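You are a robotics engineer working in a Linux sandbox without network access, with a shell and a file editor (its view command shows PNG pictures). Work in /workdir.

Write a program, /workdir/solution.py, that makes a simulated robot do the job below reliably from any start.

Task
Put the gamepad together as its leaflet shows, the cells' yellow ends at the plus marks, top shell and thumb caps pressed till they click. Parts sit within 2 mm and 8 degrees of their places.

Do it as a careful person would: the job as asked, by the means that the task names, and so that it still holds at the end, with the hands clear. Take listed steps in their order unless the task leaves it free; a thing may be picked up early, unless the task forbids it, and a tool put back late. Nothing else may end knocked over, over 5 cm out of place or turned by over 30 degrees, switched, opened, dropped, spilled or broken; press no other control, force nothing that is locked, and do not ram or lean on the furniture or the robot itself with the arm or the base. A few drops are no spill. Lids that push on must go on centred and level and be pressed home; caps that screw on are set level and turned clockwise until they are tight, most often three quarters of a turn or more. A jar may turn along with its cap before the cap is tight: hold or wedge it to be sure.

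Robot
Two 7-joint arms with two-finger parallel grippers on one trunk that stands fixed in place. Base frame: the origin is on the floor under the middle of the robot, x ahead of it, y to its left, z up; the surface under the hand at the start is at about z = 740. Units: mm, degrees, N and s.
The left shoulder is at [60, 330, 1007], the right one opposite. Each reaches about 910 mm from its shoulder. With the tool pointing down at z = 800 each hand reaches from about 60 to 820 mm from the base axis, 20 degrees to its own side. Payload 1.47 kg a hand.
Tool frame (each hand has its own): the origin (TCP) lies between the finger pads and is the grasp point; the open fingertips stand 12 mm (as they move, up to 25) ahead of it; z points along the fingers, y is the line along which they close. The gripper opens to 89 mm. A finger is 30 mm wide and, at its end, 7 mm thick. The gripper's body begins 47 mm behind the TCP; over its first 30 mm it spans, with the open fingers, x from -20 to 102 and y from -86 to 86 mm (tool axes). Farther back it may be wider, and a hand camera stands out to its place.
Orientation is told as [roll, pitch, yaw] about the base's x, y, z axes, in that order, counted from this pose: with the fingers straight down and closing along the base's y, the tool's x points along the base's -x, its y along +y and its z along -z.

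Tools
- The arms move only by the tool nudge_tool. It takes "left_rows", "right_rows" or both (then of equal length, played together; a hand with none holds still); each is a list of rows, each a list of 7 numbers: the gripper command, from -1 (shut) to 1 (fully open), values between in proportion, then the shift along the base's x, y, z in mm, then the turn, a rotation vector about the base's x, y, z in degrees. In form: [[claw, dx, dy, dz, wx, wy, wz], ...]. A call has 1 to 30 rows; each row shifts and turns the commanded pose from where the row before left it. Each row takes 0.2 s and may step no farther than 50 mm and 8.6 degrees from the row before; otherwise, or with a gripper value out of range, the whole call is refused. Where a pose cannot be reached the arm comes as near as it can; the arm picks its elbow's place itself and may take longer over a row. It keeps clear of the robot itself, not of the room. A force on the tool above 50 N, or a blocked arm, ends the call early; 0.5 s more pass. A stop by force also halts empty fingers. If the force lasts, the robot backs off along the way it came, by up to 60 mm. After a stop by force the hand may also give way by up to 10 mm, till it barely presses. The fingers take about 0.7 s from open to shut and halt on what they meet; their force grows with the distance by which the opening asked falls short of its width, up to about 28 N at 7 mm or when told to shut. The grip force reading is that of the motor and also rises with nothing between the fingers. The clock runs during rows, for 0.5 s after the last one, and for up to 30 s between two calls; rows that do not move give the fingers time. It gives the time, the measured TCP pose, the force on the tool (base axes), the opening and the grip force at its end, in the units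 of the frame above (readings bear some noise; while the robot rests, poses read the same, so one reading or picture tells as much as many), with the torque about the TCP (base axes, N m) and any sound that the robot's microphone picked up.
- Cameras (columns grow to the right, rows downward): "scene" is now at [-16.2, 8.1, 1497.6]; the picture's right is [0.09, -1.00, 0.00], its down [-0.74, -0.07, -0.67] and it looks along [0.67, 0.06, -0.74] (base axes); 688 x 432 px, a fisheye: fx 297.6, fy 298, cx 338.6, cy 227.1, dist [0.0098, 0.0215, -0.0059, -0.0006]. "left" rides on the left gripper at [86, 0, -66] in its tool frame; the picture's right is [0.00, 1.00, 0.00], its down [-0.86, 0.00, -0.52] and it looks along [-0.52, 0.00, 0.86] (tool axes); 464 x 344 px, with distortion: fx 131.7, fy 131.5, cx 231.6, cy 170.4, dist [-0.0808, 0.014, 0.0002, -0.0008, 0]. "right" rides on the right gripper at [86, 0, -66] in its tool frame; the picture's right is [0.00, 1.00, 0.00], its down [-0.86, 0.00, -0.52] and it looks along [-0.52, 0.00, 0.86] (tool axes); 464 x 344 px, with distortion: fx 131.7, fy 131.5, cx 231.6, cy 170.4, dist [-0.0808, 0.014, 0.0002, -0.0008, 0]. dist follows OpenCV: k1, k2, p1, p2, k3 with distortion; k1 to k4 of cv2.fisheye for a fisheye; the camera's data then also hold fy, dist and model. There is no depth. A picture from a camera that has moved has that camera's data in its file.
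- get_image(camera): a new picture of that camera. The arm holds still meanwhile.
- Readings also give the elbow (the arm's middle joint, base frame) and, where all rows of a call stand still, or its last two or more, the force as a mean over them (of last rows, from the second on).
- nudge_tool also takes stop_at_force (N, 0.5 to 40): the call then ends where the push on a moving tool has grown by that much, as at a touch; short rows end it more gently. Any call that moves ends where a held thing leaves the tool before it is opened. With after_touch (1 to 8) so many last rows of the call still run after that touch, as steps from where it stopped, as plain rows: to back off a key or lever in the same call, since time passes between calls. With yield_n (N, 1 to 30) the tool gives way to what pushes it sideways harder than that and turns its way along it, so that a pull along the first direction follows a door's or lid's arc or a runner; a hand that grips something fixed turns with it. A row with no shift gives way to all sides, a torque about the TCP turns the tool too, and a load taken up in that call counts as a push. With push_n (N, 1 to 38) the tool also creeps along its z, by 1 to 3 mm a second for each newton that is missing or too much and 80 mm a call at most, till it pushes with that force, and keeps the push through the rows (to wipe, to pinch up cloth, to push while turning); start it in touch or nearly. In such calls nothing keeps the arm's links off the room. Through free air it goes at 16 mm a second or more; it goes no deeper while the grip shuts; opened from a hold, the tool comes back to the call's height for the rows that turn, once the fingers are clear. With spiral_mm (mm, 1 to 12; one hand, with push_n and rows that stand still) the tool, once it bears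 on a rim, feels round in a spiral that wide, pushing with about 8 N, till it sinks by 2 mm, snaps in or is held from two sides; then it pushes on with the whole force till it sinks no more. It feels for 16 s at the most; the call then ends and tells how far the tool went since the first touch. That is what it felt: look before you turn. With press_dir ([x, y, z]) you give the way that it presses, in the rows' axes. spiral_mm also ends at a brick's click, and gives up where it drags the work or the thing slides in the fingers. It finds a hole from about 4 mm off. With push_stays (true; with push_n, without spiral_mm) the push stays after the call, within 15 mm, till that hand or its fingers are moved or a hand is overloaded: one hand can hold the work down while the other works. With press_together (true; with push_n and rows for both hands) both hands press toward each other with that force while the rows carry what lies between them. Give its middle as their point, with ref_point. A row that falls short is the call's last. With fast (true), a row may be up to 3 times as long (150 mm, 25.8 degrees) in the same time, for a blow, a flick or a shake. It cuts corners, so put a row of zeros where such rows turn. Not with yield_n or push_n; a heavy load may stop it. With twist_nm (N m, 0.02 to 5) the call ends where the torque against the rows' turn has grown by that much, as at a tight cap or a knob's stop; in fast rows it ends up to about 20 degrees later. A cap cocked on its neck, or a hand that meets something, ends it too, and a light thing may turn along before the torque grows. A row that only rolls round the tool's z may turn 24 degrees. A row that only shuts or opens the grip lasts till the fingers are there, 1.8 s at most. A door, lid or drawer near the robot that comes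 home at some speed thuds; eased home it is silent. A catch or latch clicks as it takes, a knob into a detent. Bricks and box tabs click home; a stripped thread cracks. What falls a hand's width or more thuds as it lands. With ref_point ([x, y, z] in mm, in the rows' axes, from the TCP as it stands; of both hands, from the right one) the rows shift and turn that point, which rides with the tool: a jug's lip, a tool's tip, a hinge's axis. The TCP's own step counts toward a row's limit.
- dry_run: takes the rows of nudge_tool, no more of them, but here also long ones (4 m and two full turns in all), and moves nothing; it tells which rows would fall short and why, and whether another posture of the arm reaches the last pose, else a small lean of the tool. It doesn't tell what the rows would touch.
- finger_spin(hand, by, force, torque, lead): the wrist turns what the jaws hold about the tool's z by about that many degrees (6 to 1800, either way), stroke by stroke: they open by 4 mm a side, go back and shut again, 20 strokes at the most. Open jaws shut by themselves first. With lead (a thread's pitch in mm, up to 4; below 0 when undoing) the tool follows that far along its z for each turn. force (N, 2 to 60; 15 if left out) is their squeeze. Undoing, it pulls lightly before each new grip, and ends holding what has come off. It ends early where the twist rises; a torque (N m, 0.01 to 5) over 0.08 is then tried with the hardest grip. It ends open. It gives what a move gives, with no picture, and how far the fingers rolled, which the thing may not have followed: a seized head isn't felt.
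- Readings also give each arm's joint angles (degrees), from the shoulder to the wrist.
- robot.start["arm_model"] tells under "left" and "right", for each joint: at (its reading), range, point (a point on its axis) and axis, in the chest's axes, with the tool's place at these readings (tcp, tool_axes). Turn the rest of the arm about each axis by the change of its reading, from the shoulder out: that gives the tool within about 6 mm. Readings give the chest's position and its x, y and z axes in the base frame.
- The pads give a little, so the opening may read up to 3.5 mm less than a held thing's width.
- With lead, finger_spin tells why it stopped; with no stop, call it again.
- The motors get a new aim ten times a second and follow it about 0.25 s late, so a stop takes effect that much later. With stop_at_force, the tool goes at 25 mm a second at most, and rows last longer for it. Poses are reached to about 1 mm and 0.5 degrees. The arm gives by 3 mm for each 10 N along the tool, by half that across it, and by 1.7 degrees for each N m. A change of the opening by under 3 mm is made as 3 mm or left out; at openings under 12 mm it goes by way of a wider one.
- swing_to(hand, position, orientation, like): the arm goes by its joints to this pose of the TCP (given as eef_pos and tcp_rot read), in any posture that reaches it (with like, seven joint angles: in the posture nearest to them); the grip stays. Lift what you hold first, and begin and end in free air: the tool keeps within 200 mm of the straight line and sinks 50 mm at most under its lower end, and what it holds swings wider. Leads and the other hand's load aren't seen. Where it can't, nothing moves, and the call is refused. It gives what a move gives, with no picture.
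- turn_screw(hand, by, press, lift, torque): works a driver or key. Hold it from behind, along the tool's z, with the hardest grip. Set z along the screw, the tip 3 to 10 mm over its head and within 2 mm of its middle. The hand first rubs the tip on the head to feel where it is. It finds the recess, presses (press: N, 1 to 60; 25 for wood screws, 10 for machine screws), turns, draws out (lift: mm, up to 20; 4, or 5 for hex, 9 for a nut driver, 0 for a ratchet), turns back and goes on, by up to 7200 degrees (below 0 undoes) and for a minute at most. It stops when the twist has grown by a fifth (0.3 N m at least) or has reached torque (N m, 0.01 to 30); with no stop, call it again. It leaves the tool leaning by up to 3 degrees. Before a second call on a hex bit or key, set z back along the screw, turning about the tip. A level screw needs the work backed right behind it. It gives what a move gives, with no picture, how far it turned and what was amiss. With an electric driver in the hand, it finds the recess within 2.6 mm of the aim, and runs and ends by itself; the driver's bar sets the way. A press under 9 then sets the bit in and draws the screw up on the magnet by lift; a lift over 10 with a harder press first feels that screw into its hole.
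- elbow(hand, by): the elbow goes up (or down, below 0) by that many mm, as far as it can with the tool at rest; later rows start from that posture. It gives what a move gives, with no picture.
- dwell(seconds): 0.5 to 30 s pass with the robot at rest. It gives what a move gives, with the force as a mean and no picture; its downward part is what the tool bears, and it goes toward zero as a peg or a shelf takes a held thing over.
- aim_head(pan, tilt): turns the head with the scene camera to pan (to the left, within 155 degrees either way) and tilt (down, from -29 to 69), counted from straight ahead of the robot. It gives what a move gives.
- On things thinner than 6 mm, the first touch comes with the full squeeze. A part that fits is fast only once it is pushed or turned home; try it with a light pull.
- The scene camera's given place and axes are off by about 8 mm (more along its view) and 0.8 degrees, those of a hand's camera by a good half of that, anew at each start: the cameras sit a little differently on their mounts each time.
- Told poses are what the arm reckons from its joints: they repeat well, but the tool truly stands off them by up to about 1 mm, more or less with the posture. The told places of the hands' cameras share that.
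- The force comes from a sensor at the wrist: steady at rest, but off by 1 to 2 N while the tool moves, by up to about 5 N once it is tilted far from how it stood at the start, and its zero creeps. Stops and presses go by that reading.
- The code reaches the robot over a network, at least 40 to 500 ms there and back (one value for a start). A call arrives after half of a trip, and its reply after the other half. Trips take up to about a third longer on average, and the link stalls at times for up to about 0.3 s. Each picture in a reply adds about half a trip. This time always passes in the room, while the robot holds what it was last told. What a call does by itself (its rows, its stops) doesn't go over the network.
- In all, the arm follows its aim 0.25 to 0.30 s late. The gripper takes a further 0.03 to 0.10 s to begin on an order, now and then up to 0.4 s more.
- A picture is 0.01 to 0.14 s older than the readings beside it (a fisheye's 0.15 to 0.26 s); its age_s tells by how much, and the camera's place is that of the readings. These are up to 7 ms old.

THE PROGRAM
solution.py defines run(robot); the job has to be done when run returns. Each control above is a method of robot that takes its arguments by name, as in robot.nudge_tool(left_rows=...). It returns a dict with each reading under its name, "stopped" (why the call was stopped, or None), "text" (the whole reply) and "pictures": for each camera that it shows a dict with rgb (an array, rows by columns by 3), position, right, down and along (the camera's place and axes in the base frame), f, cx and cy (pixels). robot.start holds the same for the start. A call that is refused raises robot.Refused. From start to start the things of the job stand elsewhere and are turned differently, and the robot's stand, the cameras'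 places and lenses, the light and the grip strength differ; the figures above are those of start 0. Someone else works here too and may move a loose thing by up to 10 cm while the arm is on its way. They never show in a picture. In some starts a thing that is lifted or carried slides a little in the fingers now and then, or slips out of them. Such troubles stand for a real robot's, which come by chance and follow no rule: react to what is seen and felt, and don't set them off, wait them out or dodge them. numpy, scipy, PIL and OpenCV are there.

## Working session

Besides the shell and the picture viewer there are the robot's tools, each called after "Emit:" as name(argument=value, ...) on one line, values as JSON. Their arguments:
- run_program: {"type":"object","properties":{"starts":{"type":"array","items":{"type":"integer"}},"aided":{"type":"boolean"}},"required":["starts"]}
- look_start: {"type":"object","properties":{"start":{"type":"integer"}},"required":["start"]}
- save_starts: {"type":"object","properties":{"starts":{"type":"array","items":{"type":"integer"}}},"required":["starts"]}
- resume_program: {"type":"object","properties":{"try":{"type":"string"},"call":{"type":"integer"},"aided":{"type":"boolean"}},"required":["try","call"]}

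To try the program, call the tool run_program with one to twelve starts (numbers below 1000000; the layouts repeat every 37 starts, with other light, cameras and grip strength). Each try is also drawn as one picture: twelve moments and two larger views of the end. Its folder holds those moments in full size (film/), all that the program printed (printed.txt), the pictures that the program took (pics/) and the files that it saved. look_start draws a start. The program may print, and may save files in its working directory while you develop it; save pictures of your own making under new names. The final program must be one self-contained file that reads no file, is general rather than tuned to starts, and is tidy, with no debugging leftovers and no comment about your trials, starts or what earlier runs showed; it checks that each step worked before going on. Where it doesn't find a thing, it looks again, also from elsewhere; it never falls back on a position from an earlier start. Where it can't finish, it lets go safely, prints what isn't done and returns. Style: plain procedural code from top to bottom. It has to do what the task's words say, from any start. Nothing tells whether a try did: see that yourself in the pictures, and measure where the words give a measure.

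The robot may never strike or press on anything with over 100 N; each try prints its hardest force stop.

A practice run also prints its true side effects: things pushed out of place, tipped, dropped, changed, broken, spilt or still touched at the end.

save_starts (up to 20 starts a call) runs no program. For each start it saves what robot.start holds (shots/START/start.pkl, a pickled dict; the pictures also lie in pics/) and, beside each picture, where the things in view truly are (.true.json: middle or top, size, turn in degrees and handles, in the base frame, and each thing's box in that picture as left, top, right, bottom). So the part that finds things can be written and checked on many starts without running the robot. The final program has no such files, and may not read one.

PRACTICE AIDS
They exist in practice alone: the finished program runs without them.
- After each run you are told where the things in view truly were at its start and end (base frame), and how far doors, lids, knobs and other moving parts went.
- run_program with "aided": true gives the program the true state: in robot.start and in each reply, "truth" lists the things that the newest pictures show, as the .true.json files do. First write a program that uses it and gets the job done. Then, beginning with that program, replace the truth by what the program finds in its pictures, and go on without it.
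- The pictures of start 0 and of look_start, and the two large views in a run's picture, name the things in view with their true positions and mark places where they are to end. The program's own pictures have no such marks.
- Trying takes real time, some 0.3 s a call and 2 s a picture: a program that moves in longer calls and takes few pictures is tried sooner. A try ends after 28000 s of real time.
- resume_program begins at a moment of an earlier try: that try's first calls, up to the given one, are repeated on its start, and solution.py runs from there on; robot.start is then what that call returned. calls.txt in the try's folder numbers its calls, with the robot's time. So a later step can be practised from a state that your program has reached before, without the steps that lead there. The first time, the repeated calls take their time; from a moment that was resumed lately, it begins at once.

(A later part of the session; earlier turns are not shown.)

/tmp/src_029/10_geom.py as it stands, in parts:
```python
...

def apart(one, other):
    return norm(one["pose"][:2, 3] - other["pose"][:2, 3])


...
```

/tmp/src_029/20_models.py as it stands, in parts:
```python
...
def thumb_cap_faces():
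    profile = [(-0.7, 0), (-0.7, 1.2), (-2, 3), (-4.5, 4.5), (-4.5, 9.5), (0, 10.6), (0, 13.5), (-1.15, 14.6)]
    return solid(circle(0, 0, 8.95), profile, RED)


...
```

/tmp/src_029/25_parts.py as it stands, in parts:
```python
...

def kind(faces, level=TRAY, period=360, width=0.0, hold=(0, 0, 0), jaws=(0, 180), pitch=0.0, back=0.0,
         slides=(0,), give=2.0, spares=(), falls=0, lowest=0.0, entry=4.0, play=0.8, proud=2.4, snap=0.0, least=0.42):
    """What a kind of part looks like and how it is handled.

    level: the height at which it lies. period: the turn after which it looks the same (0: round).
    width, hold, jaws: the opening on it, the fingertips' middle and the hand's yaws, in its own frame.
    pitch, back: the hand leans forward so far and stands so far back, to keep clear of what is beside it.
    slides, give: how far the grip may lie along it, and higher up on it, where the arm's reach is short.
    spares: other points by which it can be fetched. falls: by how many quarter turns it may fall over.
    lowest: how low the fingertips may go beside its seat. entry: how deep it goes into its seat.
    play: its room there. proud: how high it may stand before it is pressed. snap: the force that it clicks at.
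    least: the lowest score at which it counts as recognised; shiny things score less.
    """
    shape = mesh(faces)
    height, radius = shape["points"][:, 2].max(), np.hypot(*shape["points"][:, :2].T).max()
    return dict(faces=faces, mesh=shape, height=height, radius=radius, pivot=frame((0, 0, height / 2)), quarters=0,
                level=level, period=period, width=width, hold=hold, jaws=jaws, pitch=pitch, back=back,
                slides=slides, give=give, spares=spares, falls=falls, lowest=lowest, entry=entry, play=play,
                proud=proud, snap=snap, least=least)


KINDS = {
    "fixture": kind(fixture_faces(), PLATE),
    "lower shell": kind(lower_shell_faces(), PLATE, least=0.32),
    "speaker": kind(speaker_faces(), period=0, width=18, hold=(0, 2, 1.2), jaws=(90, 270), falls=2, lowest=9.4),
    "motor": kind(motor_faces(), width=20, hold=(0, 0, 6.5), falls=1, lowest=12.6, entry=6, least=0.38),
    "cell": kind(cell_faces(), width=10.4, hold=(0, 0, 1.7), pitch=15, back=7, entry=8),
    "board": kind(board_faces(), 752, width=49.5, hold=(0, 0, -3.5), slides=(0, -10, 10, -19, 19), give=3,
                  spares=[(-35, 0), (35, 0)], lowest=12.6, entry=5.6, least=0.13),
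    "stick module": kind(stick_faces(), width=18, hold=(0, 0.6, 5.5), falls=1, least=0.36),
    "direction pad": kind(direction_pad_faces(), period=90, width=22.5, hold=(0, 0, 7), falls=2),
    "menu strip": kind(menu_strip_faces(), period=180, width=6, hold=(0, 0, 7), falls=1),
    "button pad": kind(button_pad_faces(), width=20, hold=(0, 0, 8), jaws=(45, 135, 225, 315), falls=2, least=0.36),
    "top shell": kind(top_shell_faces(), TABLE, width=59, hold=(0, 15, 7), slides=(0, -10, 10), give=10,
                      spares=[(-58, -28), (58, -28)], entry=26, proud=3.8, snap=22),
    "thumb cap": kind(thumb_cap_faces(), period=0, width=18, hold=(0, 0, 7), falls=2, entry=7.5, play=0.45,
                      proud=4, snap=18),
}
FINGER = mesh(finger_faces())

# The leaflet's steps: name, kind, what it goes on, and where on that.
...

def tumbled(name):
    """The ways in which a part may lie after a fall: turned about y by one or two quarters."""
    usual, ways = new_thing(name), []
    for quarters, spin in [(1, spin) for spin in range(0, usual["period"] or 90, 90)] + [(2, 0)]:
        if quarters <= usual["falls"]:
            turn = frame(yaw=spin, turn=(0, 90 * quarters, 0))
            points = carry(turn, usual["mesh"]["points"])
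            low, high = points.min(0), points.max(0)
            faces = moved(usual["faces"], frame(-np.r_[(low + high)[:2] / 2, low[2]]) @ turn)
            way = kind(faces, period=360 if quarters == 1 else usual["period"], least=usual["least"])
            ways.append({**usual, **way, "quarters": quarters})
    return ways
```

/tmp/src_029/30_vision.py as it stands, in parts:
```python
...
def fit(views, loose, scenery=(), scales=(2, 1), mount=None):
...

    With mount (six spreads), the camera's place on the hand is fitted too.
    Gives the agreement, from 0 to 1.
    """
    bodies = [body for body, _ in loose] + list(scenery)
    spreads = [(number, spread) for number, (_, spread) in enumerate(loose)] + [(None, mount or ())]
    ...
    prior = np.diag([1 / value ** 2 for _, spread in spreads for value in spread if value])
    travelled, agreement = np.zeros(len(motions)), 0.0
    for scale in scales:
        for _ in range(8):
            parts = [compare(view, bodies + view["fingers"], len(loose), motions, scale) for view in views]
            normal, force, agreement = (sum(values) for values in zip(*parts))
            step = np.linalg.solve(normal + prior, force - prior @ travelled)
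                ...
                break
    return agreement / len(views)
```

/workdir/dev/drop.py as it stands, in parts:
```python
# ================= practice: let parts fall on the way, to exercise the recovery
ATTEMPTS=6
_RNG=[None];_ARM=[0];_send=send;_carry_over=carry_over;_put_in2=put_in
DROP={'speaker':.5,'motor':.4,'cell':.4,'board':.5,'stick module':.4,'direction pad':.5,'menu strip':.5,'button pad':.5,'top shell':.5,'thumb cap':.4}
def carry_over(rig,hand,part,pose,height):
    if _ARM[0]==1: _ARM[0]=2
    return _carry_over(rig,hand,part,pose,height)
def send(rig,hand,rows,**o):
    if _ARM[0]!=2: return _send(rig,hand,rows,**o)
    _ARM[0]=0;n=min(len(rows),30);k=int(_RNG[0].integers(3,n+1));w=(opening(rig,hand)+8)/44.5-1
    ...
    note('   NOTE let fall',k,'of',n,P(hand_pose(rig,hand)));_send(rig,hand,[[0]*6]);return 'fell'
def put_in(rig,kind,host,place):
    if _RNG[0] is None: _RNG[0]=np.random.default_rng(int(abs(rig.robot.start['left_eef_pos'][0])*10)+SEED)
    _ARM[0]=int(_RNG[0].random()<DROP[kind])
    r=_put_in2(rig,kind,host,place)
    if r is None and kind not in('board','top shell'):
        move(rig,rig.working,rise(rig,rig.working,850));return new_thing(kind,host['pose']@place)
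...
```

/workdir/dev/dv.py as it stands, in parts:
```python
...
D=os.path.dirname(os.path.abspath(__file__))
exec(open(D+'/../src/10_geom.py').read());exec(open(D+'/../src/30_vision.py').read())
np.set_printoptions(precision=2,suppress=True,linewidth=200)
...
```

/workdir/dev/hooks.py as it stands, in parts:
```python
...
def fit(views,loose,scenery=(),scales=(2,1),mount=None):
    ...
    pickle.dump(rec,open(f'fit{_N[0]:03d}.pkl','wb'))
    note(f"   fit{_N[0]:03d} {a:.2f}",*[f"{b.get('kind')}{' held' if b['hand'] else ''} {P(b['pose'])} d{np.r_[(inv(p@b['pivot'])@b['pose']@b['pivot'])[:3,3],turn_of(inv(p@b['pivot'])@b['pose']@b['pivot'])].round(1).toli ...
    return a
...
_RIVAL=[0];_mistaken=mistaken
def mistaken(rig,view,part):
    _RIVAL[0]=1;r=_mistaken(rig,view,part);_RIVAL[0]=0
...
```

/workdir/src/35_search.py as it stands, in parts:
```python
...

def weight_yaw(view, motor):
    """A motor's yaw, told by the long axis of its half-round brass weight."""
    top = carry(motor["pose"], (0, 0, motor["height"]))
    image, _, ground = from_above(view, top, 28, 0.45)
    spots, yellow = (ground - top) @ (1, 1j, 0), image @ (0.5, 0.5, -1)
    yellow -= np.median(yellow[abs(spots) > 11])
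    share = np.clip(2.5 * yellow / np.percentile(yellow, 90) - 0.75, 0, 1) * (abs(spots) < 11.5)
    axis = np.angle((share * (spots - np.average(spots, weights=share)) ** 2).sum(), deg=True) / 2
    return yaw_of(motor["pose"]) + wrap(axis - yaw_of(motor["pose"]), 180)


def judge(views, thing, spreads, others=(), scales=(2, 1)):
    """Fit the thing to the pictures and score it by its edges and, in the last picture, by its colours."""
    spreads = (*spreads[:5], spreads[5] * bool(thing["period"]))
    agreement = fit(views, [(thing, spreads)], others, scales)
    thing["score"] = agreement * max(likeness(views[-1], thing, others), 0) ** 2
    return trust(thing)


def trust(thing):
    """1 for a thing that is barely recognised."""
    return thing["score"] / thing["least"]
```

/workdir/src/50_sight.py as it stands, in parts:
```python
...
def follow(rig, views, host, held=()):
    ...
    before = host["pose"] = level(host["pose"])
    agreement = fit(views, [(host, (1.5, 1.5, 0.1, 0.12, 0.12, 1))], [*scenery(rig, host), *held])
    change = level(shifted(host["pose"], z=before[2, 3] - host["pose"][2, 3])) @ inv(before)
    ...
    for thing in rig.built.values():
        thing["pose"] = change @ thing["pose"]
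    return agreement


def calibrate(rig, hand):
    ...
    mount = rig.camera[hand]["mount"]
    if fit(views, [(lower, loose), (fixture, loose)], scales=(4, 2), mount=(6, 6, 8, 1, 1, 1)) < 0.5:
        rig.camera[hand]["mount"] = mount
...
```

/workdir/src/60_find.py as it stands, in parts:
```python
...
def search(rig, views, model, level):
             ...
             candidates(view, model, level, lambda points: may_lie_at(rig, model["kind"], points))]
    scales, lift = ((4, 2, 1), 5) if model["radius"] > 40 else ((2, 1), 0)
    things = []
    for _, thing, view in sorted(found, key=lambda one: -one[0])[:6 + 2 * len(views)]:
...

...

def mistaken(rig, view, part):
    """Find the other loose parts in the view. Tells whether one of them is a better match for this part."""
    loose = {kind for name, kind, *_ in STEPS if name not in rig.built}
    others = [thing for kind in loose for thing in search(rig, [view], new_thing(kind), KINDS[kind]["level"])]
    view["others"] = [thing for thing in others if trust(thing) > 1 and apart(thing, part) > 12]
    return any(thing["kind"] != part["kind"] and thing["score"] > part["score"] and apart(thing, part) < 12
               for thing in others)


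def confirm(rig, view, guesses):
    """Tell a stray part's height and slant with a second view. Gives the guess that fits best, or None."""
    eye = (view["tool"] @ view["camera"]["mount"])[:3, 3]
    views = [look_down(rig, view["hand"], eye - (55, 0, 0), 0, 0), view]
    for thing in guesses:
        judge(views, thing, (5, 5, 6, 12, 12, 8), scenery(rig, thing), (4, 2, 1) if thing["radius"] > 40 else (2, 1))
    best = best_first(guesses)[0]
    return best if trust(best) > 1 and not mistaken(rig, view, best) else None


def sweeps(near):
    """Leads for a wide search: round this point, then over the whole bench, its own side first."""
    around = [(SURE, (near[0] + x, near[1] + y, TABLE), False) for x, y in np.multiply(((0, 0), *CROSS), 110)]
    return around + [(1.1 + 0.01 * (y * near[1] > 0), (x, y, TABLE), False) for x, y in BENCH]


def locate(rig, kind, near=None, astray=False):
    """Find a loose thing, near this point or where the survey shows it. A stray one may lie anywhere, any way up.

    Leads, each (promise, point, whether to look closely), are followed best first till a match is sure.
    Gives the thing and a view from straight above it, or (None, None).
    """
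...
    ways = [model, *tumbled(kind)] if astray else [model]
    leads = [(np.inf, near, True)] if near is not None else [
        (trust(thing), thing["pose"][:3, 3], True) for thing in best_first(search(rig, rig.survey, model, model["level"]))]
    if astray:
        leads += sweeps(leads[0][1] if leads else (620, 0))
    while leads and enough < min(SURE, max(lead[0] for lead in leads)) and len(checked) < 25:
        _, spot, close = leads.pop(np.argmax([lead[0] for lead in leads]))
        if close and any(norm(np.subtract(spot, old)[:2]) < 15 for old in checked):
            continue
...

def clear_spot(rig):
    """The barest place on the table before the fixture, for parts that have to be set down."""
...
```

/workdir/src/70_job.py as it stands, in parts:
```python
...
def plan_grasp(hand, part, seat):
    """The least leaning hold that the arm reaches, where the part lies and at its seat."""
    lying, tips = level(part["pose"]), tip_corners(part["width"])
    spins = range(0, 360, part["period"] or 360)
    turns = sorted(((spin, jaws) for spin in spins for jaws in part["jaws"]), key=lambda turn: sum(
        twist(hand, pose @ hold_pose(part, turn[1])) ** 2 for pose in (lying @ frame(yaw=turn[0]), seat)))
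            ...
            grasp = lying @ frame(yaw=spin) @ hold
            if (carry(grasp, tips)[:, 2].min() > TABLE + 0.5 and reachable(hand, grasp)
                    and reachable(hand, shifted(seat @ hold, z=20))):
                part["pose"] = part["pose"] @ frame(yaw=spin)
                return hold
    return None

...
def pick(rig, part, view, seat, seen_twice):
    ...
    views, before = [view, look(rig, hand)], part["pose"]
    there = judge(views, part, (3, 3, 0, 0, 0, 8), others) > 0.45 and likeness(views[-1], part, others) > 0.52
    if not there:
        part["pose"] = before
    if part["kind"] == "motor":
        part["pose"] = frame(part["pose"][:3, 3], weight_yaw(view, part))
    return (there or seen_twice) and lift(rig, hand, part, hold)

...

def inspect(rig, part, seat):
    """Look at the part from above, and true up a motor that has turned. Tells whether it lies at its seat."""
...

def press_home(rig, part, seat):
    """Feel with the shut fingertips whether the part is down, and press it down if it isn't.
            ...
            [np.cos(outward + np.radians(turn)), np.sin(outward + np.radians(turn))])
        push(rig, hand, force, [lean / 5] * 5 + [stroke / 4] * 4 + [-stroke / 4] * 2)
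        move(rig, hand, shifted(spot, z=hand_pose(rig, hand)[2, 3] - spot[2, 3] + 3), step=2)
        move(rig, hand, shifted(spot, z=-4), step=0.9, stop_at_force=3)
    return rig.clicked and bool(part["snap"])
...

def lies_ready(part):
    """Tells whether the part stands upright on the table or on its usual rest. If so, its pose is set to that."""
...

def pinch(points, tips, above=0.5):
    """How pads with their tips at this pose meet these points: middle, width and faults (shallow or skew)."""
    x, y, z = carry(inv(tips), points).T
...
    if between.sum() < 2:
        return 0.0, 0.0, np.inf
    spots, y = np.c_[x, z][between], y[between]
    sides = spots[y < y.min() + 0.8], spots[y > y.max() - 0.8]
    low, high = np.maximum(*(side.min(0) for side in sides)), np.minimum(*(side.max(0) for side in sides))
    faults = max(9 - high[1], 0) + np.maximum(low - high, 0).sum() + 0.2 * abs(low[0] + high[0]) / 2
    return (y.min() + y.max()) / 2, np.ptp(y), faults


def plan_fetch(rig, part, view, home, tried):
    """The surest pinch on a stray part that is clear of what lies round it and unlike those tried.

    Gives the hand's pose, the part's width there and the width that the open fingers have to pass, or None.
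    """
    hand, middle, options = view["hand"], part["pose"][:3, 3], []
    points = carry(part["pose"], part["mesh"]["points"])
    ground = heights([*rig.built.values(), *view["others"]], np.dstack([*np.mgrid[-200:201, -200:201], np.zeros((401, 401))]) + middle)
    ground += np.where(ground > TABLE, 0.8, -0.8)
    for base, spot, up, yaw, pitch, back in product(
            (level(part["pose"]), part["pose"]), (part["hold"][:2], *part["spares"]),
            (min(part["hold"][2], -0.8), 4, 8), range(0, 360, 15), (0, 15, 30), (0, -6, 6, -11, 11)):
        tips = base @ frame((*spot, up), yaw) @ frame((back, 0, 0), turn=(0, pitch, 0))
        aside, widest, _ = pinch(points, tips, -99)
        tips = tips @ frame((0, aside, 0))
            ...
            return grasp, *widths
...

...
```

View /workdir/dev/a.png

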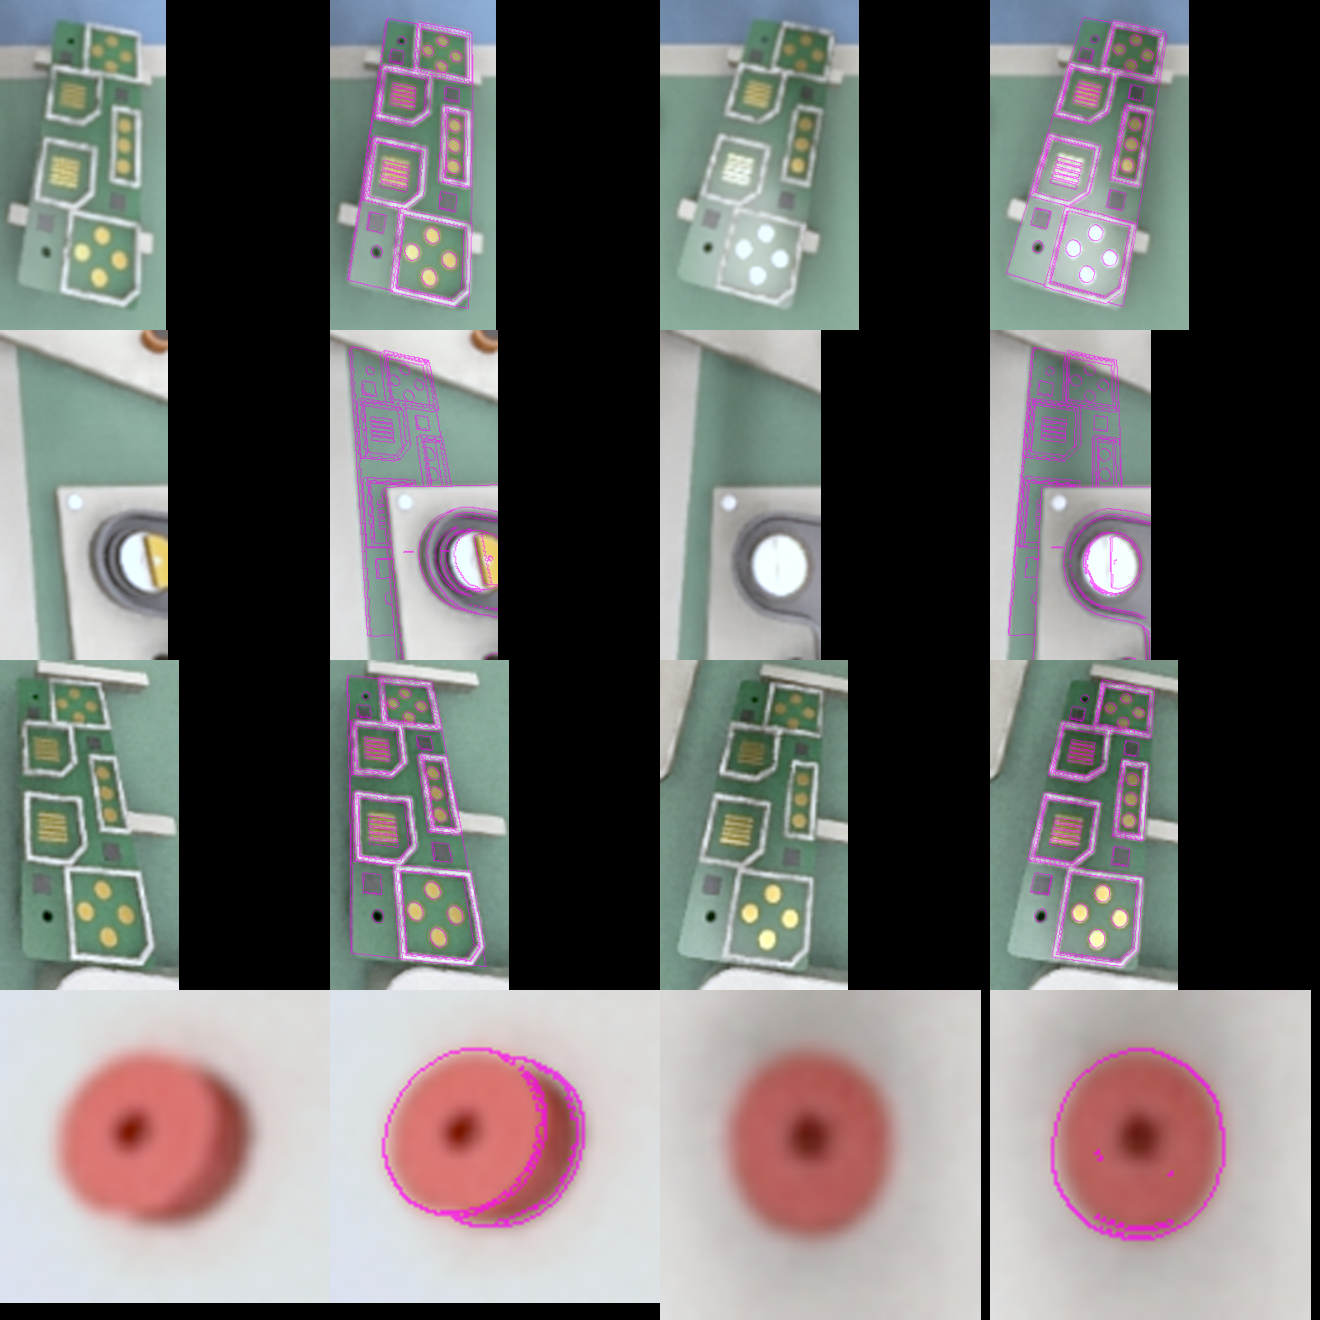

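```bash
cd /workdir && grep -A6 "TOUCH.* -0.6 -1.5" runs/029_start8/log.txt | grep push_n | tail -2 | cut -c1-150; grep -h "push_n': 22" runs/02[67]*/log.txt | cut -c1-130 | head -12; python3 - <<'E'
import sys;sys.path.insert(0,'/workdir/dev')
from ed import sub
sub('20_models.py','''    return solid(circle(0, 0, 8.95), profile, RED)
''','''    socket = flat(circle(0, 0, 2.1)[::-1], -0.05, (0.35, 0.1, 0.08))
    return solid(circle(0, 0, 8.95), profile, RED) + socket
''')
s=open('src/25_parts.py').read()
a=s.index('def kind(');b=s.index('FINGER = ')
s=s[:a]+'''def kind(faces, level=TRAY, period=360, width=0.0, hold=(0, 0, 0), jaws=(0, 180), pitch=0.0, back=0.0,
         slides=(0,), give=2.0, spares=(), falls=(), lowest=0.0, entry=4.0, play=0.8, proud=2.4, snap=0.0,
         least=0.42, glossy=False):
    """What a kind of part looks like and how it is handled.

    level: the height at which it lies. period: the turn after which it looks the same (0: round).
    width, hold, jaws: the opening on it, the fingertips' middle and the hand's yaws, in its own frame.
    pitch, back: the hand leans forward so far and stands so far back, to keep clear of what is beside it.
    slides, give: how far the grip may lie along it, and higher up on it, where the reach or the room is short.
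    spares: other points by which it can be fetched. falls: how it may lie after a fall, as (spin, tilt).
    lowest: how low the fingertips may go beside its seat. entry: how deep it goes into its seat.
    play: its room there. proud: how high it may stand before it is pressed. snap: the force that it clicks at.
    least: the lowest score at which it is recognised. glossy: glare takes its colours, so only edges count.
    """
    shape = mesh(faces)
    height, radius = shape["points"][:, 2].max(), np.hypot(*shape["points"][:, :2].T).max()
    return dict(faces=faces, mesh=shape, height=height, radius=radius, large=radius > 40, quarters=0,
                pivot=frame((0, 0, height / 2)), level=level, period=period, width=width, hold=hold, jaws=jaws,
                pitch=pitch, back=back, slides=slides, give=give, spares=spares, falls=falls, lowest=lowest,
                entry=entry, play=play, proud=proud, snap=snap, least=least, glossy=glossy)


ANY_SIDE = [(spin, 93) for spin in (0, 90, 180, 270)]
KINDS = {
    "fixture": kind(fixture_faces(), PLATE),
    "lower shell": kind(lower_shell_faces(), PLATE, least=0.32),
    "speaker": kind(speaker_faces(), period=0, width=18, hold=(0, 2, 1.2), jaws=(90, 270),
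                    falls=[(0, 90), (0, 180)], lowest=9.4),
    "motor": kind(motor_faces(), width=20, hold=(0, 0, 6.5), falls=[*ANY_SIDE, (90, 141)], lowest=12.6, entry=6,
                  least=0.38),
    "cell": kind(cell_faces(), width=10.4, hold=(0, 0, 1.7), pitch=15, back=7, entry=8),
    "board": kind(board_faces(), 752, width=49.5, hold=(0, 0, -3.5), slides=(0, -10, 10, -19, 19), give=3,
                  spares=[(-35, 0), (35, 0)], lowest=12.6, entry=5.6, least=0.46, glossy=True),
    "stick module": kind(stick_faces(), width=18, hold=(0, 0.6, 5.5), falls=ANY_SIDE, least=0.36),
    "direction pad": kind(direction_pad_faces(), period=90, width=22.5, hold=(0, 0, 7), falls=[(0, 96), (0, 180)]),
    "menu strip": kind(menu_strip_faces(), period=180, width=6, hold=(0, 0, 7), falls=[(90, 96)], least=0.36),
    "button pad": kind(button_pad_faces(), width=20, hold=(0, 0, 8), jaws=(45, 135, 225, 315),
                       falls=[*ANY_SIDE, (0, 180)], least=0.36),
    "top shell": kind(top_shell_faces(), TABLE, width=59, hold=(0, 15, 7), slides=(0, -10, 10), give=10,
                      spares=[(-58, -28), (58, -28)], entry=26, proud=3.8, snap=22),
    "thumb cap": kind(thumb_cap_faces(), period=0, width=18, hold=(0, 0, 7), falls=[(0, 90), (0, 180)],
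                      entry=7.5, play=0.45, proud=4, snap=18),
}
'''+s[b:]
a=s.index('def tumbled')
s=s[:a]+'''def tumbled(name):
    """Models of the part as it may lie after a fall, tilted about y by one or two quarter turns."""
    usual, ways = new_thing(name), []
    for spin, tilt in usual["falls"]:
        turn = frame(yaw=spin, turn=(0, tilt, 0))
        points = carry(turn, usual["mesh"]["points"])
        low, high = points.min(0), points.max(0)
        faces = moved(usual["faces"], frame(-np.r_[(low + high)[:2] / 2, low[2]]) @ turn)
        way = kind(faces, period=usual["period"] if tilt == 180 else 360, least=usual["least"])
        ways.append({**usual, **way, "quarters": tilt // 90})
    return ways
'''
open('src/25_parts.py','w').write(s)

sub('30_vision.py','''    Gives the agreement, from 0 to 1.
    """
    bodies = [body''','''    Gives the agreement in each view, from 0 to 1.
    """
    bodies = [body''')
sub('30_vision.py','''    travelled, agreement = np.zeros(len(motions)), 0.0
''','''    travelled, parts = np.zeros(len(motions)), []
''')
sub('30_vision.py','normal, force, agreement = (sum(values)','normal, force, _ = (sum(values)')
sub('30_vision.py','    return agreement / len(views)','    return [agreement for *_, agreement in parts]')
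sub('50_sight.py','''    agreement = fit(views, [(host,''','''    fit(views, [(host,''')
sub('50_sight.py','''        thing["pose"] = change @ thing["pose"]
    return agreement
''','''        thing["pose"] = change @ thing["pose"]
''')
sub('50_sight.py','''    if fit(views, [(lower, loose), (fixture, loose)], scales=(4, 2), mount=(6, 6, 8, 1, 1, 1)) < 0.5:''','''    if np.mean(fit(views, [(lower, loose), (fixture, loose)], scales=(4, 2), mount=(6, 6, 8, 1, 1, 1))) < 0.5:''')
s=open('src/35_search.py').read()
a=s.index('def weight_yaw');b=s.index('def trust')
s=s[:a]+'''def weight_yaw(view, motor):
    """A motor's yaw, told by the long axis of its half-round brass weight. None where glare hides the brass."""
    top = carry(motor["pose"], (0, 0, motor["height"]))
    image, _, ground = from_above(view, top, 28, 0.45)
    spots, yellow = (ground - top) @ (1, 1j, 0), image @ (0.5, 0.5, -1)
    yellow -= np.median(yellow[abs(spots) > 11])
    if np.percentile(yellow, 85) < 0.15:
        return None
    share = np.clip(2.5 * yellow / np.percentile(yellow, 90) - 0.75, 0, 1) * (abs(spots) < 11.5)
    axis = np.angle((share * (spots - np.average(spots, weights=share)) ** 2).sum(), deg=True) / 2
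    return yaw_of(motor["pose"]) + wrap(axis - yaw_of(motor["pose"]), 180)


def judge(views, thing, spreads, others=(), scales=(2, 1)):
    """Fit the thing to the pictures and score it, in the last of them, by its edges and colours."""
    spreads = (*spreads[:5], spreads[5] * bool(thing["period"]))
    thing["score"] = fit(views, [(thing, spreads)], others, scales)[-1]
    if not thing["glossy"]:
        thing["score"] *= max(likeness(views[-1], thing, others), 0) ** 2
    return trust(thing)


'''+s[b:]
open('src/35_search.py','w').write(s)

s=open('src/60_find.py').read()
s=s.replace('''    scales, lift = ((4, 2, 1), 5) if model["radius"] > 40 else ((2, 1), 0)
''','''    scales, lift = ((4, 2, 1), 5) if model["large"] else ((2, 1), 0)
''')
a=s.index('def mistaken');b=s.index('def clear_spot')
s=s[:a]+'''def mistaken(rig, view, part):
    """Find the other loose parts in the view. Tells whether one of them is a better match for this part."""
    loose = {kind for name, kind, *_ in STEPS if name not in rig.built}
    others = [thing for kind in loose for thing in search(rig, [view], new_thing(kind), KINDS[kind]["level"])]
    view["others"] = [thing for thing in others if trust(thing) > 1 and apart(thing, part) > 12]
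    rivals = [thing for thing in others if thing["kind"] != part["kind"] and thing["score"] > part["score"]
              and not thing["large"]]
    return not part["large"] and heights(rivals, part["pose"][:3, 3]) > TABLE


def confirm(rig, view, guesses):
    """Tell a stray part's height and slant with a second view. Gives the guess that fits best, or None."""
    eye = (view["tool"] @ view["camera"]["mount"])[:3, 3]
    views = [view, look_down(rig, view["hand"], eye - (55, 0, 0), 0, 0)]
    for thing in guesses:
        first = thing["score"]
        judge(views, thing, (5, 5, 6, 12, 12, 8), scenery(rig, thing), (4, 2, 1) if thing["large"] else (2, 1))
        thing["score"] = (first + thing["score"]) / 2
    best = best_first(guesses)[0]
    return best if trust(best) > 1 and not mistaken(rig, view, best) else None


def sweeps(near):
    """Leads for a wide search: round this point, then over the whole bench, its own side first."""
    around = [(SURE, (near[0] + x, near[1] + y, TABLE), False) for x, y in np.multiply(((0, 0), *CROSS), 110)]
    return around + [(1.1 + 0.01 * (y * near[1] > 0), (x, y, TABLE), False) for x, y in BENCH]


def leads_to(things):
    return [(trust(thing), thing["pose"][:3, 3], True) for thing in best_first(things)]


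def locate(rig, kind, near=None, astray=False):
    """Find a loose thing, near this point or where the survey shows it. A stray one may lie anywhere, any way up.

    Leads, each (promise, point, whether to look closely), are followed best first till a match is sure.
    A strong lead gets a second look from elsewhere, in case of glare.
    Gives the thing and a view from above it, or (None, None).
    """
    model, checked, best, enough = new_thing(kind), [], (None, None), 0 if astray else 1
    ways, usual = ([model, *tumbled(kind)], TABLE) if astray else ([model], model["level"])
    leads = leads_to(search(rig, rig.survey, model, usual)) if near is None else [(np.inf, near, True)]
    if astray:
        leads += sweeps(leads[0][1] if leads else (620, 0))
    while leads and enough < min(SURE, max(lead[0] for lead in leads)) and len(checked) < 20:
        promise, spot, close = leads.pop(np.argmax([lead[0] for lead in leads]))
        visits = sum(close and norm(np.subtract(spot, old)[:2]) < 15 for old in checked)
        if visits > (promise > SURE):
            continue
        view = look_down(rig, nearer_hand(spot), spot, (120 if close else 180) + 0.7 * model["radius"],
                         12 + model["radius"] / 3 - 35 * visits)
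        things = best_first(thing for way in ways for thing in search(rig, [view], way, usual))
        under = [thing for thing in things if close and distance(thing, spot) < 25]
        leads += leads_to(thing for thing in things if not close or distance(thing, spot) >= 25)
        checked += [spot] * close
        match = under and (confirm(rig, view, under[:4]) if astray else under[0])
        if match and trust(match) > max(enough, 1 if astray else SURE):
            best, enough = (match, view), trust(match) + (spot is near and distance(match, near) < 6)
    return best


'''+s[b:]
open('src/60_find.py','w').write(s)
sub('10_geom.py','''def apart(one, other):
    return norm(one["pose"][:2, 3] - other["pose"][:2, 3])
''','''def distance(thing, point):
    return norm(thing["pose"][:2, 3] - point[:2])


def apart(one, other):
    return distance(one, other["pose"][:3, 3])
''')

s=open('src/70_job.py').read()
s=s.replace('''            if (carry(grasp, tips)[:, 2].min() > TABLE + 0.5 and reachable(hand, grasp)
                    and reachable(hand, shifted(seat @ hold, z=20))):
                part["pose"] = part["pose"] @ frame(yaw=spin)
                return hold
''','''            short = max(TABLE - 0.5 - tips_height(grasp, part), 0)
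            if (short <= part["give"] * (lean[1] == 0) and reachable(hand, grasp)
                    and reachable(hand, shifted(seat @ hold, z=20))):
                part["pose"] = part["pose"] @ frame(yaw=spin)
                return shifted(hold, z=short)
''')
s=s.replace('''    lying, tips = level(part["pose"]), tip_corners(part["width"])
    spins = range(0, 360, part["period"] or 360)
''','''    lying, spins = level(part["pose"]), range(0, 360, part["period"] or 360)
''')
s=s.replace('''    there = judge(views, part, (3, 3, 0, 0, 0, 8), others) > 0.45 and likeness(views[-1], part, others) > 0.52
    if not there:
        part["pose"] = before
    if part["kind"] == "motor":
        part["pose"] = frame(part["pose"][:3, 3], weight_yaw(view, part))
''','''    clear = judge(views, part, (3, 3, 0, 0, 0, 8), others) > 1
    there = clear if part["large"] else likeness(views[-1], part, others) > 0.52
    if not there:
        part["pose"] = before
    if part["kind"] == "motor":
        part["pose"] = frame(part["pose"][:3, 3], weight_yaw(view, part) or yaw_of(part["pose"]))
''')
a=s.index('def inspect');b=s.index('def press_home')
s=s[:a]+'''def yaw_in_seat(rig, part, seat):
    """Look at the part from above, and from aside if need be. Gives how far it is turned, or None if it isn't there."""
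    hand, yaw = rig.working, lean_and_yaw(rig.aim[rig.working])[1]
    for back in (10, -25, 45):
        part["pose"] = seat.copy()
        travel(rig, hand, viewpoint(rig, hand, seat[:3, 3], yaw, 125 + part["radius"] / 3, back))
        view = look(rig, hand)
        seen = judge([view], part, (2, 2, 0, 0, 0, 5), scenery(rig, part)) > (1 if part["large"] else 0.5)
        if seen and distance(part, seat[:3, 3]) < 4.5:
            found = weight_yaw(view, part) if part["kind"] == "motor" else yaw_of(part["pose"])
            if found is not None:
                return wrap(found - yaw_of(seat))
    return None


def inspect(rig, part, seat):
    """Tells whether the part lies at its seat. A motor that has turned in its round seat is trued up."""
    for tolerance in (3.5, 3.5, 3.5, 6):
        error = yaw_in_seat(rig, part, seat)
        if error is None or part["kind"] != "motor":
            return error is not None and abs(error) < 8
        note("   NOTE yaw", round(error, 1))
        if abs(error) < tolerance:
            return True
        turn_in_seat(rig, part, -error)
    return False


'''+s[b:]
s=s.replace('''        push(rig, hand, force, [lean / 5] * 5 + [stroke / 4] * 4 + [-stroke / 4] * 2)
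''','''        push(rig, hand, force, [lean / 5] * 5 + [stroke / 4] * 4 + [-stroke / 4] * 2)
        force = min(1.2 * force, 1.45 * (part["snap"] or 5))
''')
a=s.index('def pinch');b=s.index('def tip_up')
s=s[:a]+'''def pinch(points, tips, above=0.5):
    """How pads with their tips at this pose meet these points: middle, width and faults (shallow or skew)."""
    x, y, z = carry(inv(tips), points).T
    between = (abs(x) < 13) & (abs(y) < 85) & (z > above)
    if between.sum() < 2 or np.ptp(y[between]) < 4:
        return 0.0, 0.0, np.inf
    spots, y = np.c_[x, z][between], y[between]
    sides = spots[y < y.min() + 0.8], spots[y > y.max() - 0.8]
    low, high = np.maximum(*(side.min(0) for side in sides)), np.minimum(*(side.max(0) for side in sides))
    faults = max(9 - high[1], 0) + 25 * np.maximum(low - high, 0).sum() / np.ptp(y) + 0.1 * abs(low[0] + high[0])
    return (y.min() + y.max()) / 2, np.ptp(y), faults


def surroundings(rig, part, view):
    """Two maps round the part, in 1 mm cells: how low the hand may go, and where the picture shows something."""
    image, _, points = from_above(view, carry(part["pose"], (0, 0, part["height"] / 2)), MAP, 1.0)
    known = heights([*rig.built.values(), *view["others"]], points)
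    own = cv2.dilate(heights([part], points), np.ones((5, 5))) > TABLE
    edges = cv2.morphologyEx(tints(image), cv2.MORPH_GRADIENT, np.ones((3, 3))).sum(2)
    return known + np.where(known > TABLE, 0.8, -0.8), np.minimum(edges, 0.5) * ~own


def plan_fetch(rig, part, view, home, tried):
    """The surest pinch on a stray part that is clear of what lies round it and unlike those tried.

    Gives the hand's pose, the part's width there and the width that the open fingers have to pass, or None.
    """
    hand, middle, options = view["hand"], carry(part["pose"], (0, 0, part["height"] / 2)), []
    points, (floor, clutter) = carry(part["pose"], part["mesh"]["points"]), surroundings(rig, part, view)
    leans = [(0, 0, 0), (0, 15, 0), (0, 30, 0)] + [(roll, 0, 0) for roll in (-11, -6, 6, 11) if part["large"]]
    depths = (-7, -3.5) if part["hold"][2] < 0 else (-0.8, 4, 8)
    for base, spot, depth, yaw, lean, back in product(
            (level(part["pose"]), part["pose"]), (part["hold"][:2], *part["spares"]), depths,
            range(0, 360, 15), leans, (0, -6, 6, -11, 11)):
        tips = base @ frame((*spot, depth), yaw) @ frame((back, 0, 0), turn=lean)
        aside, widest, _ = pinch(points, tips, -99)
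        tips = tips @ frame((0, aside, 0))
        under = carry(tips, hand_points(widest))
        columns, rows = np.clip(np.round(under - middle).astype(int), -MAP, MAP).T[:2] + MAP
        tips = shifted(tips, z=max((floor[rows, columns] - under[:, 2]).max(), 0))
        aside, width, faults = pinch(points, tips)
        if widest < 72 and faults < 12:
            grasp = tips @ frame((0, aside, tip_drop(width)))
            repeats = sum((grasp[:3, 1] @ old[:3, 1]) ** 4 for old in tried if norm((grasp - old)[:3, 3]) < 15)
            awkward = 0.15 * abs(tips[2, 3] - middle[2] + part["height"] / 2) + (norm(spot) + width + norm(lean)) / 30
            risk = 8 * np.percentile(clutter[rows, columns], 92) + 5 * repeats
            options.append((faults + awkward + risk, grasp, width, widest + 2 * abs(aside)))
    for _, grasp, *widths in sorted(options, key=lambda option: option[0]):
        if all(reachable(hand, pose) for pose in (grasp, shifted(grasp, z=15), home @ inv(part["pose"]) @ grasp)):
            return grasp, *widths
    return None


'''+s[b:]
s=s.replace('''def lies_ready(part):''','''MAP = 180


def lies_ready(part):''')
s=s.replace('''        unmoved = near is not None and apart(part, dict(pose=frame(near))) < 4
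''','''        unmoved = near is not None and distance(part, near) < 4
''')
s=s.replace('''        if kind == "board" and not astray:
            home = part["pose"]
''','')
open('src/70_job.py','w').write(s)
sub('/workdir/dev/hooks.py','fit{_N[0]:03d} {a:.2f}"','fit{_N[0]:03d} {np.round(a,2)}"')
sub('/workdir/dev/drop.py','''def send(rig,hand,rows,**o):
''','''_BEGAN=[1e99]
def send(rig,hand,rows,**o):
    if _time.time()-_BEGAN[0]>420 and rig.claw[hand]>0: _BEGAN[0]=1e99;raise TimeoutError
''')
sub('/workdir/dev/drop.py','''    r=_put_in2(rig,kind,host,place)
''','''    _BEGAN[0]=_time.time()
    try: r=_put_in2(rig,kind,host,place)
    except TimeoutError: r=None;note('FAILED by time')
    _BEGAN[0]=1e99
''')
E
python3 build.py hooks drop; cd dev; export OMP_NUM_THREADS=1 OPENBLAS_NUM_THREADS=1
cat > tf.py <<'E'
from bm import *
for a in sys.argv[1:]:
    r,n=a.split(':');run=sorted(glob.glob(f'/workdir/runs/{r}*'))[0];lib._C.clear()
    rec=load(f'{run}/fit{int(n):03d}.pkl');b=rec['loose'][0][0]
    if b['kind']=='menu strip' and b['way']==1: b['way']=0
    V=[mkview(v,{},run) for v in rec['views']];rig,s=rig_at(run,V[-1]['n']);part=mkthing(b)
    first=judge(V[-1:],dict(part),(5,5,0,0,0,8),scenery(rig,part))
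    j=judge(V[::-1],part,(5,5,6,12,12,8),scenery(rig,part),(4,2,1));t=time.time()
    m=mistaken(rig,V[-1],part);t1=time.time()
    r=plan_fetch(rig,part,V[-1],frame(s['spare'],-90),[])
    print(a,part['kind'],P(part['pose']),f'{first:.2f} {j:.2f}',m,r and (P(r[0]@frame((0,0,-tip_drop(r[1])))),round(float(r[1]),1),round(float(r[2]),1)),round(t1-t,1),round(time.time()-t1,1))
E
python3 tf.py 029_start11:9 029_start11:42 029_start12:20 029_start12:166 029_start62:44 029_start62:48 029_start62:19 029_start8:43 029_start12:214 029_start12:220
```

```text
  c599 [545.6 -68.9 806.0 | 0.0 -0.5 -90.0] F[-6.7, -2.2, 21.9] w0.0 {'push_n': 22} heard: snap 
  c286 [646.1 -18.6 806.1 | 0.5 -0.9 -90.2] F[-4.6, -2.3, 22.1] w0.0 {'push_n': 22} heard: snap 
  c295 [546.1 79.5 807.2 | -0.4 -0.6 90.3] F[-3.9, 1.5, 21.4] w0.0 {'push_n': 22} 
  c298 [546.8 78.5 807.2 | -0.3 -0.5 89.9] F[-4.1, 1.6, 22.4] w0.0 {'push_n': 22} 
  c301 [548.2 77.6 806.4 | -0.1 -0.2 89.7] F[-6.8, 2.2, 21.1] w0.0 {'push_n': 22} heard: snap 
  c338 [597.2 -118.0 806.2 | 0.3 -0.6 -89.9] F[-6.5, -2.0, 20.9] w0.0 {'push_n': 22} heard: snap 
  c354 [597.4 -19.6 806.5 | 0.4 -0.8 -90.0] F[-4.5, -3.3, 21.9] w0.0 {'push_n': 22} heard: snap 
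  c317 [596.3 -71.3 806.2 | -0.1 -0.5 -90.4] F[-5.0, -2.4, 20.7] w0.0 {'push_n': 22} heard: snap 
029_start11:9 speaker [593.83 197.28 744.01 | 0.35 0.95 -0.16] 1.77 1.80 False ('[593.82 197.28 743.21 | 0.35 0.95 179.84]', 17.8, 17.8) 7.3 1.2
029_start11:42 board [539.93 127.20 734.34 | 1.89 19.95 -90.41] 0.73 0.78 False ('[524.01 138.32 741.27 | -0.04 -6.00 -90.41]', 14.3, 80.7) 9.4 4.9
029_start12:20 motor [520.53 191.46 732.62 | 1.33 -11.98 -96.28] 0.88 0.90 True ('[520.12 180.07 745.03 | 1.33 -11.98 -96.28]', 9.4, 24.6) 8.2 1.1
029_start12:166 menu strip [593.63 -140.81 739.13 | -1.54 5.93 -162.20] 1.52 0.87 False ('[604.12 -137.50 739.20 | 0.00 0.00 -162.20]', 31.7, 31.8) 4.3 0.9
029_start62:44 board [762.80 29.15 750.80 | -5.78 2.34 -96.91] 0.92 1.64 False ('[763.31 17.41 746.70 | -27.60 -11.77 113.09]', 66.0, 73.1) 7.0 4.7
029_start62:48 board [783.30 54.36 750.32 | -6.48 6.59 -97.22] 1.15 1.67 False ('[781.91 14.39 746.82 | -27.66 -11.62 112.78]', 64.2, 64.2) 6.7 4.7
029_start62:19 motor [607.66 -135.80 759.96 | -5.02 1.20 -81.62] 0.59 1.36 False ('[607.59 -135.81 760.55 | -5.02 1.20 -141.62]', 19.5, 19.7) 9.0 1.1
029_start8:43 cell [551.34 121.36 745.23 | -3.79 3.73 -70.99] 1.69 1.75 False ('[555.30 111.09 744.43 | 0.00 0.00 -70.99]', 10.3, 10.3) 6.8 1.1
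029_start12:214 thumb cap [593.33 -199.06 745.64 | -0.86 -1.28 -0.10] 2.09 2.02 False ('[593.35 -199.07 744.84 | -0.86 -1.28 -75.10]', 17.9, 17.9) 0.2 1.3
029_start12:220 thumb cap [380.38 -16.76 740.23 | -0.44 0.60 0.11] 2.07 2.04 False ('[380.37 -16.77 739.43 | -0.44 0.60 -134.89]', 17.9, 17.9) 0.0 1.2
```

```bash
cd /workdir && python3 - <<'E'
import sys;sys.path.insert(0,'/workdir/dev')
from ed import sub
sub('35_search.py','''    """Fit the thing to the pictures and score it, in the last of them, by its edges and colours."""
    spreads = (*spreads[:5], spreads[5] * bool(thing["period"]))
    thing["score"] = fit(views, [(thing, spreads)], others, scales)[-1]
    if not thing["glossy"]:
        thing["score"] *= max(likeness(views[-1], thing, others), 0) ** 2
    return trust(thing)
''','''    """Fit the thing to the pictures and score it by its edges and colours. Gives the trust by the last one."""
    spreads = (*spreads[:5], spreads[5] * bool(thing["period"]))
    scores = fit(views, [(thing, spreads)], others, scales)
    if not thing["glossy"]:
        scores = [score * max(likeness(view, thing, others), 0) ** 2 for score, view in zip(scores, views)]
    thing["score"] = np.mean(scores)
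    return scores[-1] / thing["least"]
''')
sub('60_find.py','''        first = thing["score"]
''','')
sub('60_find.py','''        thing["score"] = (first + thing["score"]) / 2
''','')
sub('70_job.py','''    """How pads with their tips at this pose meet these points: middle, width and faults (shallow or skew)."""''','''    """How pads with their tips at this pose meet these points: middle, width, depth and how far askew."""''')
sub('70_job.py','return 0.0, 0.0, np.inf','return 0.0, 0.0, 0.0, np.inf')
sub('70_job.py','''    faults = max(9 - high[1], 0) + 25 * np.maximum(low - high, 0).sum() / np.ptp(y) + 0.1 * abs(low[0] + high[0])
    return (y.min() + y.max()) / 2, np.ptp(y), faults
''','''    askew = np.maximum(low - high, 0).sum() / np.ptp(y) + abs(low[0] + high[0]) / 250
    return (y.min() + y.max()) / 2, np.ptp(y), high[1], askew
''')
sub('70_job.py','aside, widest, _ = pinch(points, tips, -99)','aside, widest, _, askew = pinch(points, tips, -99)')
sub('70_job.py','''        aside, width, faults = pinch(points, tips)
        if widest < 72 and faults < 12:
''','''        aside, width, deep, leaning = pinch(points, tips)
        faults = max(9 - deep, 0) + 25 * max(askew, leaning)
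        if widest < 72 and faults < 22:
''')
sub('70_job.py','np.percentile(clutter[rows, columns], 92)','np.percentile(clutter[rows, columns], 98)')
s=open('dev/drop.py').read()
s=s.replace('''    _ARM[0]=int(_RNG[0].random()<DROP[kind])
''','''    if kind not in DROP: return dict(new_thing(kind,shifted(host['pose']@place,x=-400,z=-30)))
    _LEFT[0]=int(DROP[kind]+_RNG[0].random());_ARM[0]=0
''').replace('''    if _ARM[0]==1: _ARM[0]=2
''','''    if _LEFT[0] and height!=10 and holding(rig,hand,part): _ARM[0]=2;_LEFT[0]-=1
''').replace('_RNG=[None];','_RNG=[None];_LEFT=[0];').replace('ATTEMPTS=6','ATTEMPTS=10').replace('>420 and','>600 and')
s+='''
DROP={'board':2,'top shell':1}
'''
open('dev/drop.py','w').write(s)
E
python3 build.py hooks drop; cd dev; export OMP_NUM_THREADS=1 OPENBLAS_NUM_THREADS=1; python3 tf.py 029_start11:9 029_start12:166 029_start62:44 029_start62:48 029_start62:19; cd ..; sed -i "s/^def put_in(rig,kind,host,place):/def put_in(rig,kind,host,place):/" dev/drop.py; cat dev/drop.py | tail -22
```

```text
029_start11:9 speaker [593.83 197.28 744.01 | 0.35 0.95 -0.16] 1.77 1.80 False ('[593.32 197.42 743.22 | 0.35 0.95 164.84]', 17.8, 17.8) 7.8 1.2
029_start12:166 menu strip [593.63 -140.81 739.13 | -1.54 5.93 -162.20] 1.52 0.87 False ('[592.10 -135.00 739.20 | 0.00 0.00 107.80]', 18.6, 18.6) 4.3 1.2
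029_start62:44 board [762.80 29.15 750.80 | -5.78 2.34 -96.91] 0.92 1.64 False ('[763.26 22.83 743.80 | -13.80 -5.88 113.09]', 68.9, 68.9) 6.8 5.7
029_start62:48 board [783.30 54.36 750.32 | -6.48 6.59 -97.22] 1.15 1.67 False ('[781.91 14.39 746.82 | -27.66 -11.62 112.78]', 64.2, 64.2) 6.6 6.0
029_start62:19 motor [607.66 -135.80 759.96 | -5.02 1.20 -81.62] 0.59 1.36 False ('[607.59 -135.81 760.55 | -5.02 1.20 -141.62]', 19.5, 19.7) 9.0 1.2
    return _carry_over(rig,hand,part,pose,height)
_BEGAN=[1e99]
def send(rig,hand,rows,**o):
    if _time.time()-_BEGAN[0]>600 and rig.claw[hand]>0: _BEGAN[0]=1e99;raise TimeoutError
    if _ARM[0]!=2: return _send(rig,hand,rows,**o)
    _ARM[0]=0;n=min(len(rows),30);k=int(_RNG[0].integers(3,n+1));w=(opening(rig,hand)+8)/44.5-1
    order(rig,'nudge_tool',**{hand+'_rows':[[w if i>=k-3 else -1.,*map(float,r)] for i,r in enumerate(rows[:k])]})
    note('   NOTE let fall',k,'of',n,P(hand_pose(rig,hand)));_send(rig,hand,[[0]*6]);return 'fell'
def put_in(rig,kind,host,place):
    if _RNG[0] is None: _RNG[0]=np.random.default_rng(int(abs(rig.robot.start['left_eef_pos'][0])*10)+SEED)
    if kind not in DROP: return dict(new_thing(kind,shifted(host['pose']@place,x=-400,z=-30)))
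    _LEFT[0]=int(DROP[kind]+_RNG[0].random());_ARM[0]=0
    _BEGAN[0]=_time.time()
    try: r=_put_in2(rig,kind,host,place)
    except TimeoutError: r=None;note('FAILED by time')
    _BEGAN[0]=1e99
    if r is None and kind not in('board','top shell'):
        move(rig,rig.working,rise(rig,rig.working,850));return new_thing(kind,host['pose']@place)
    return r
SEED=0

DROP={'board':2,'top shell':1}
```

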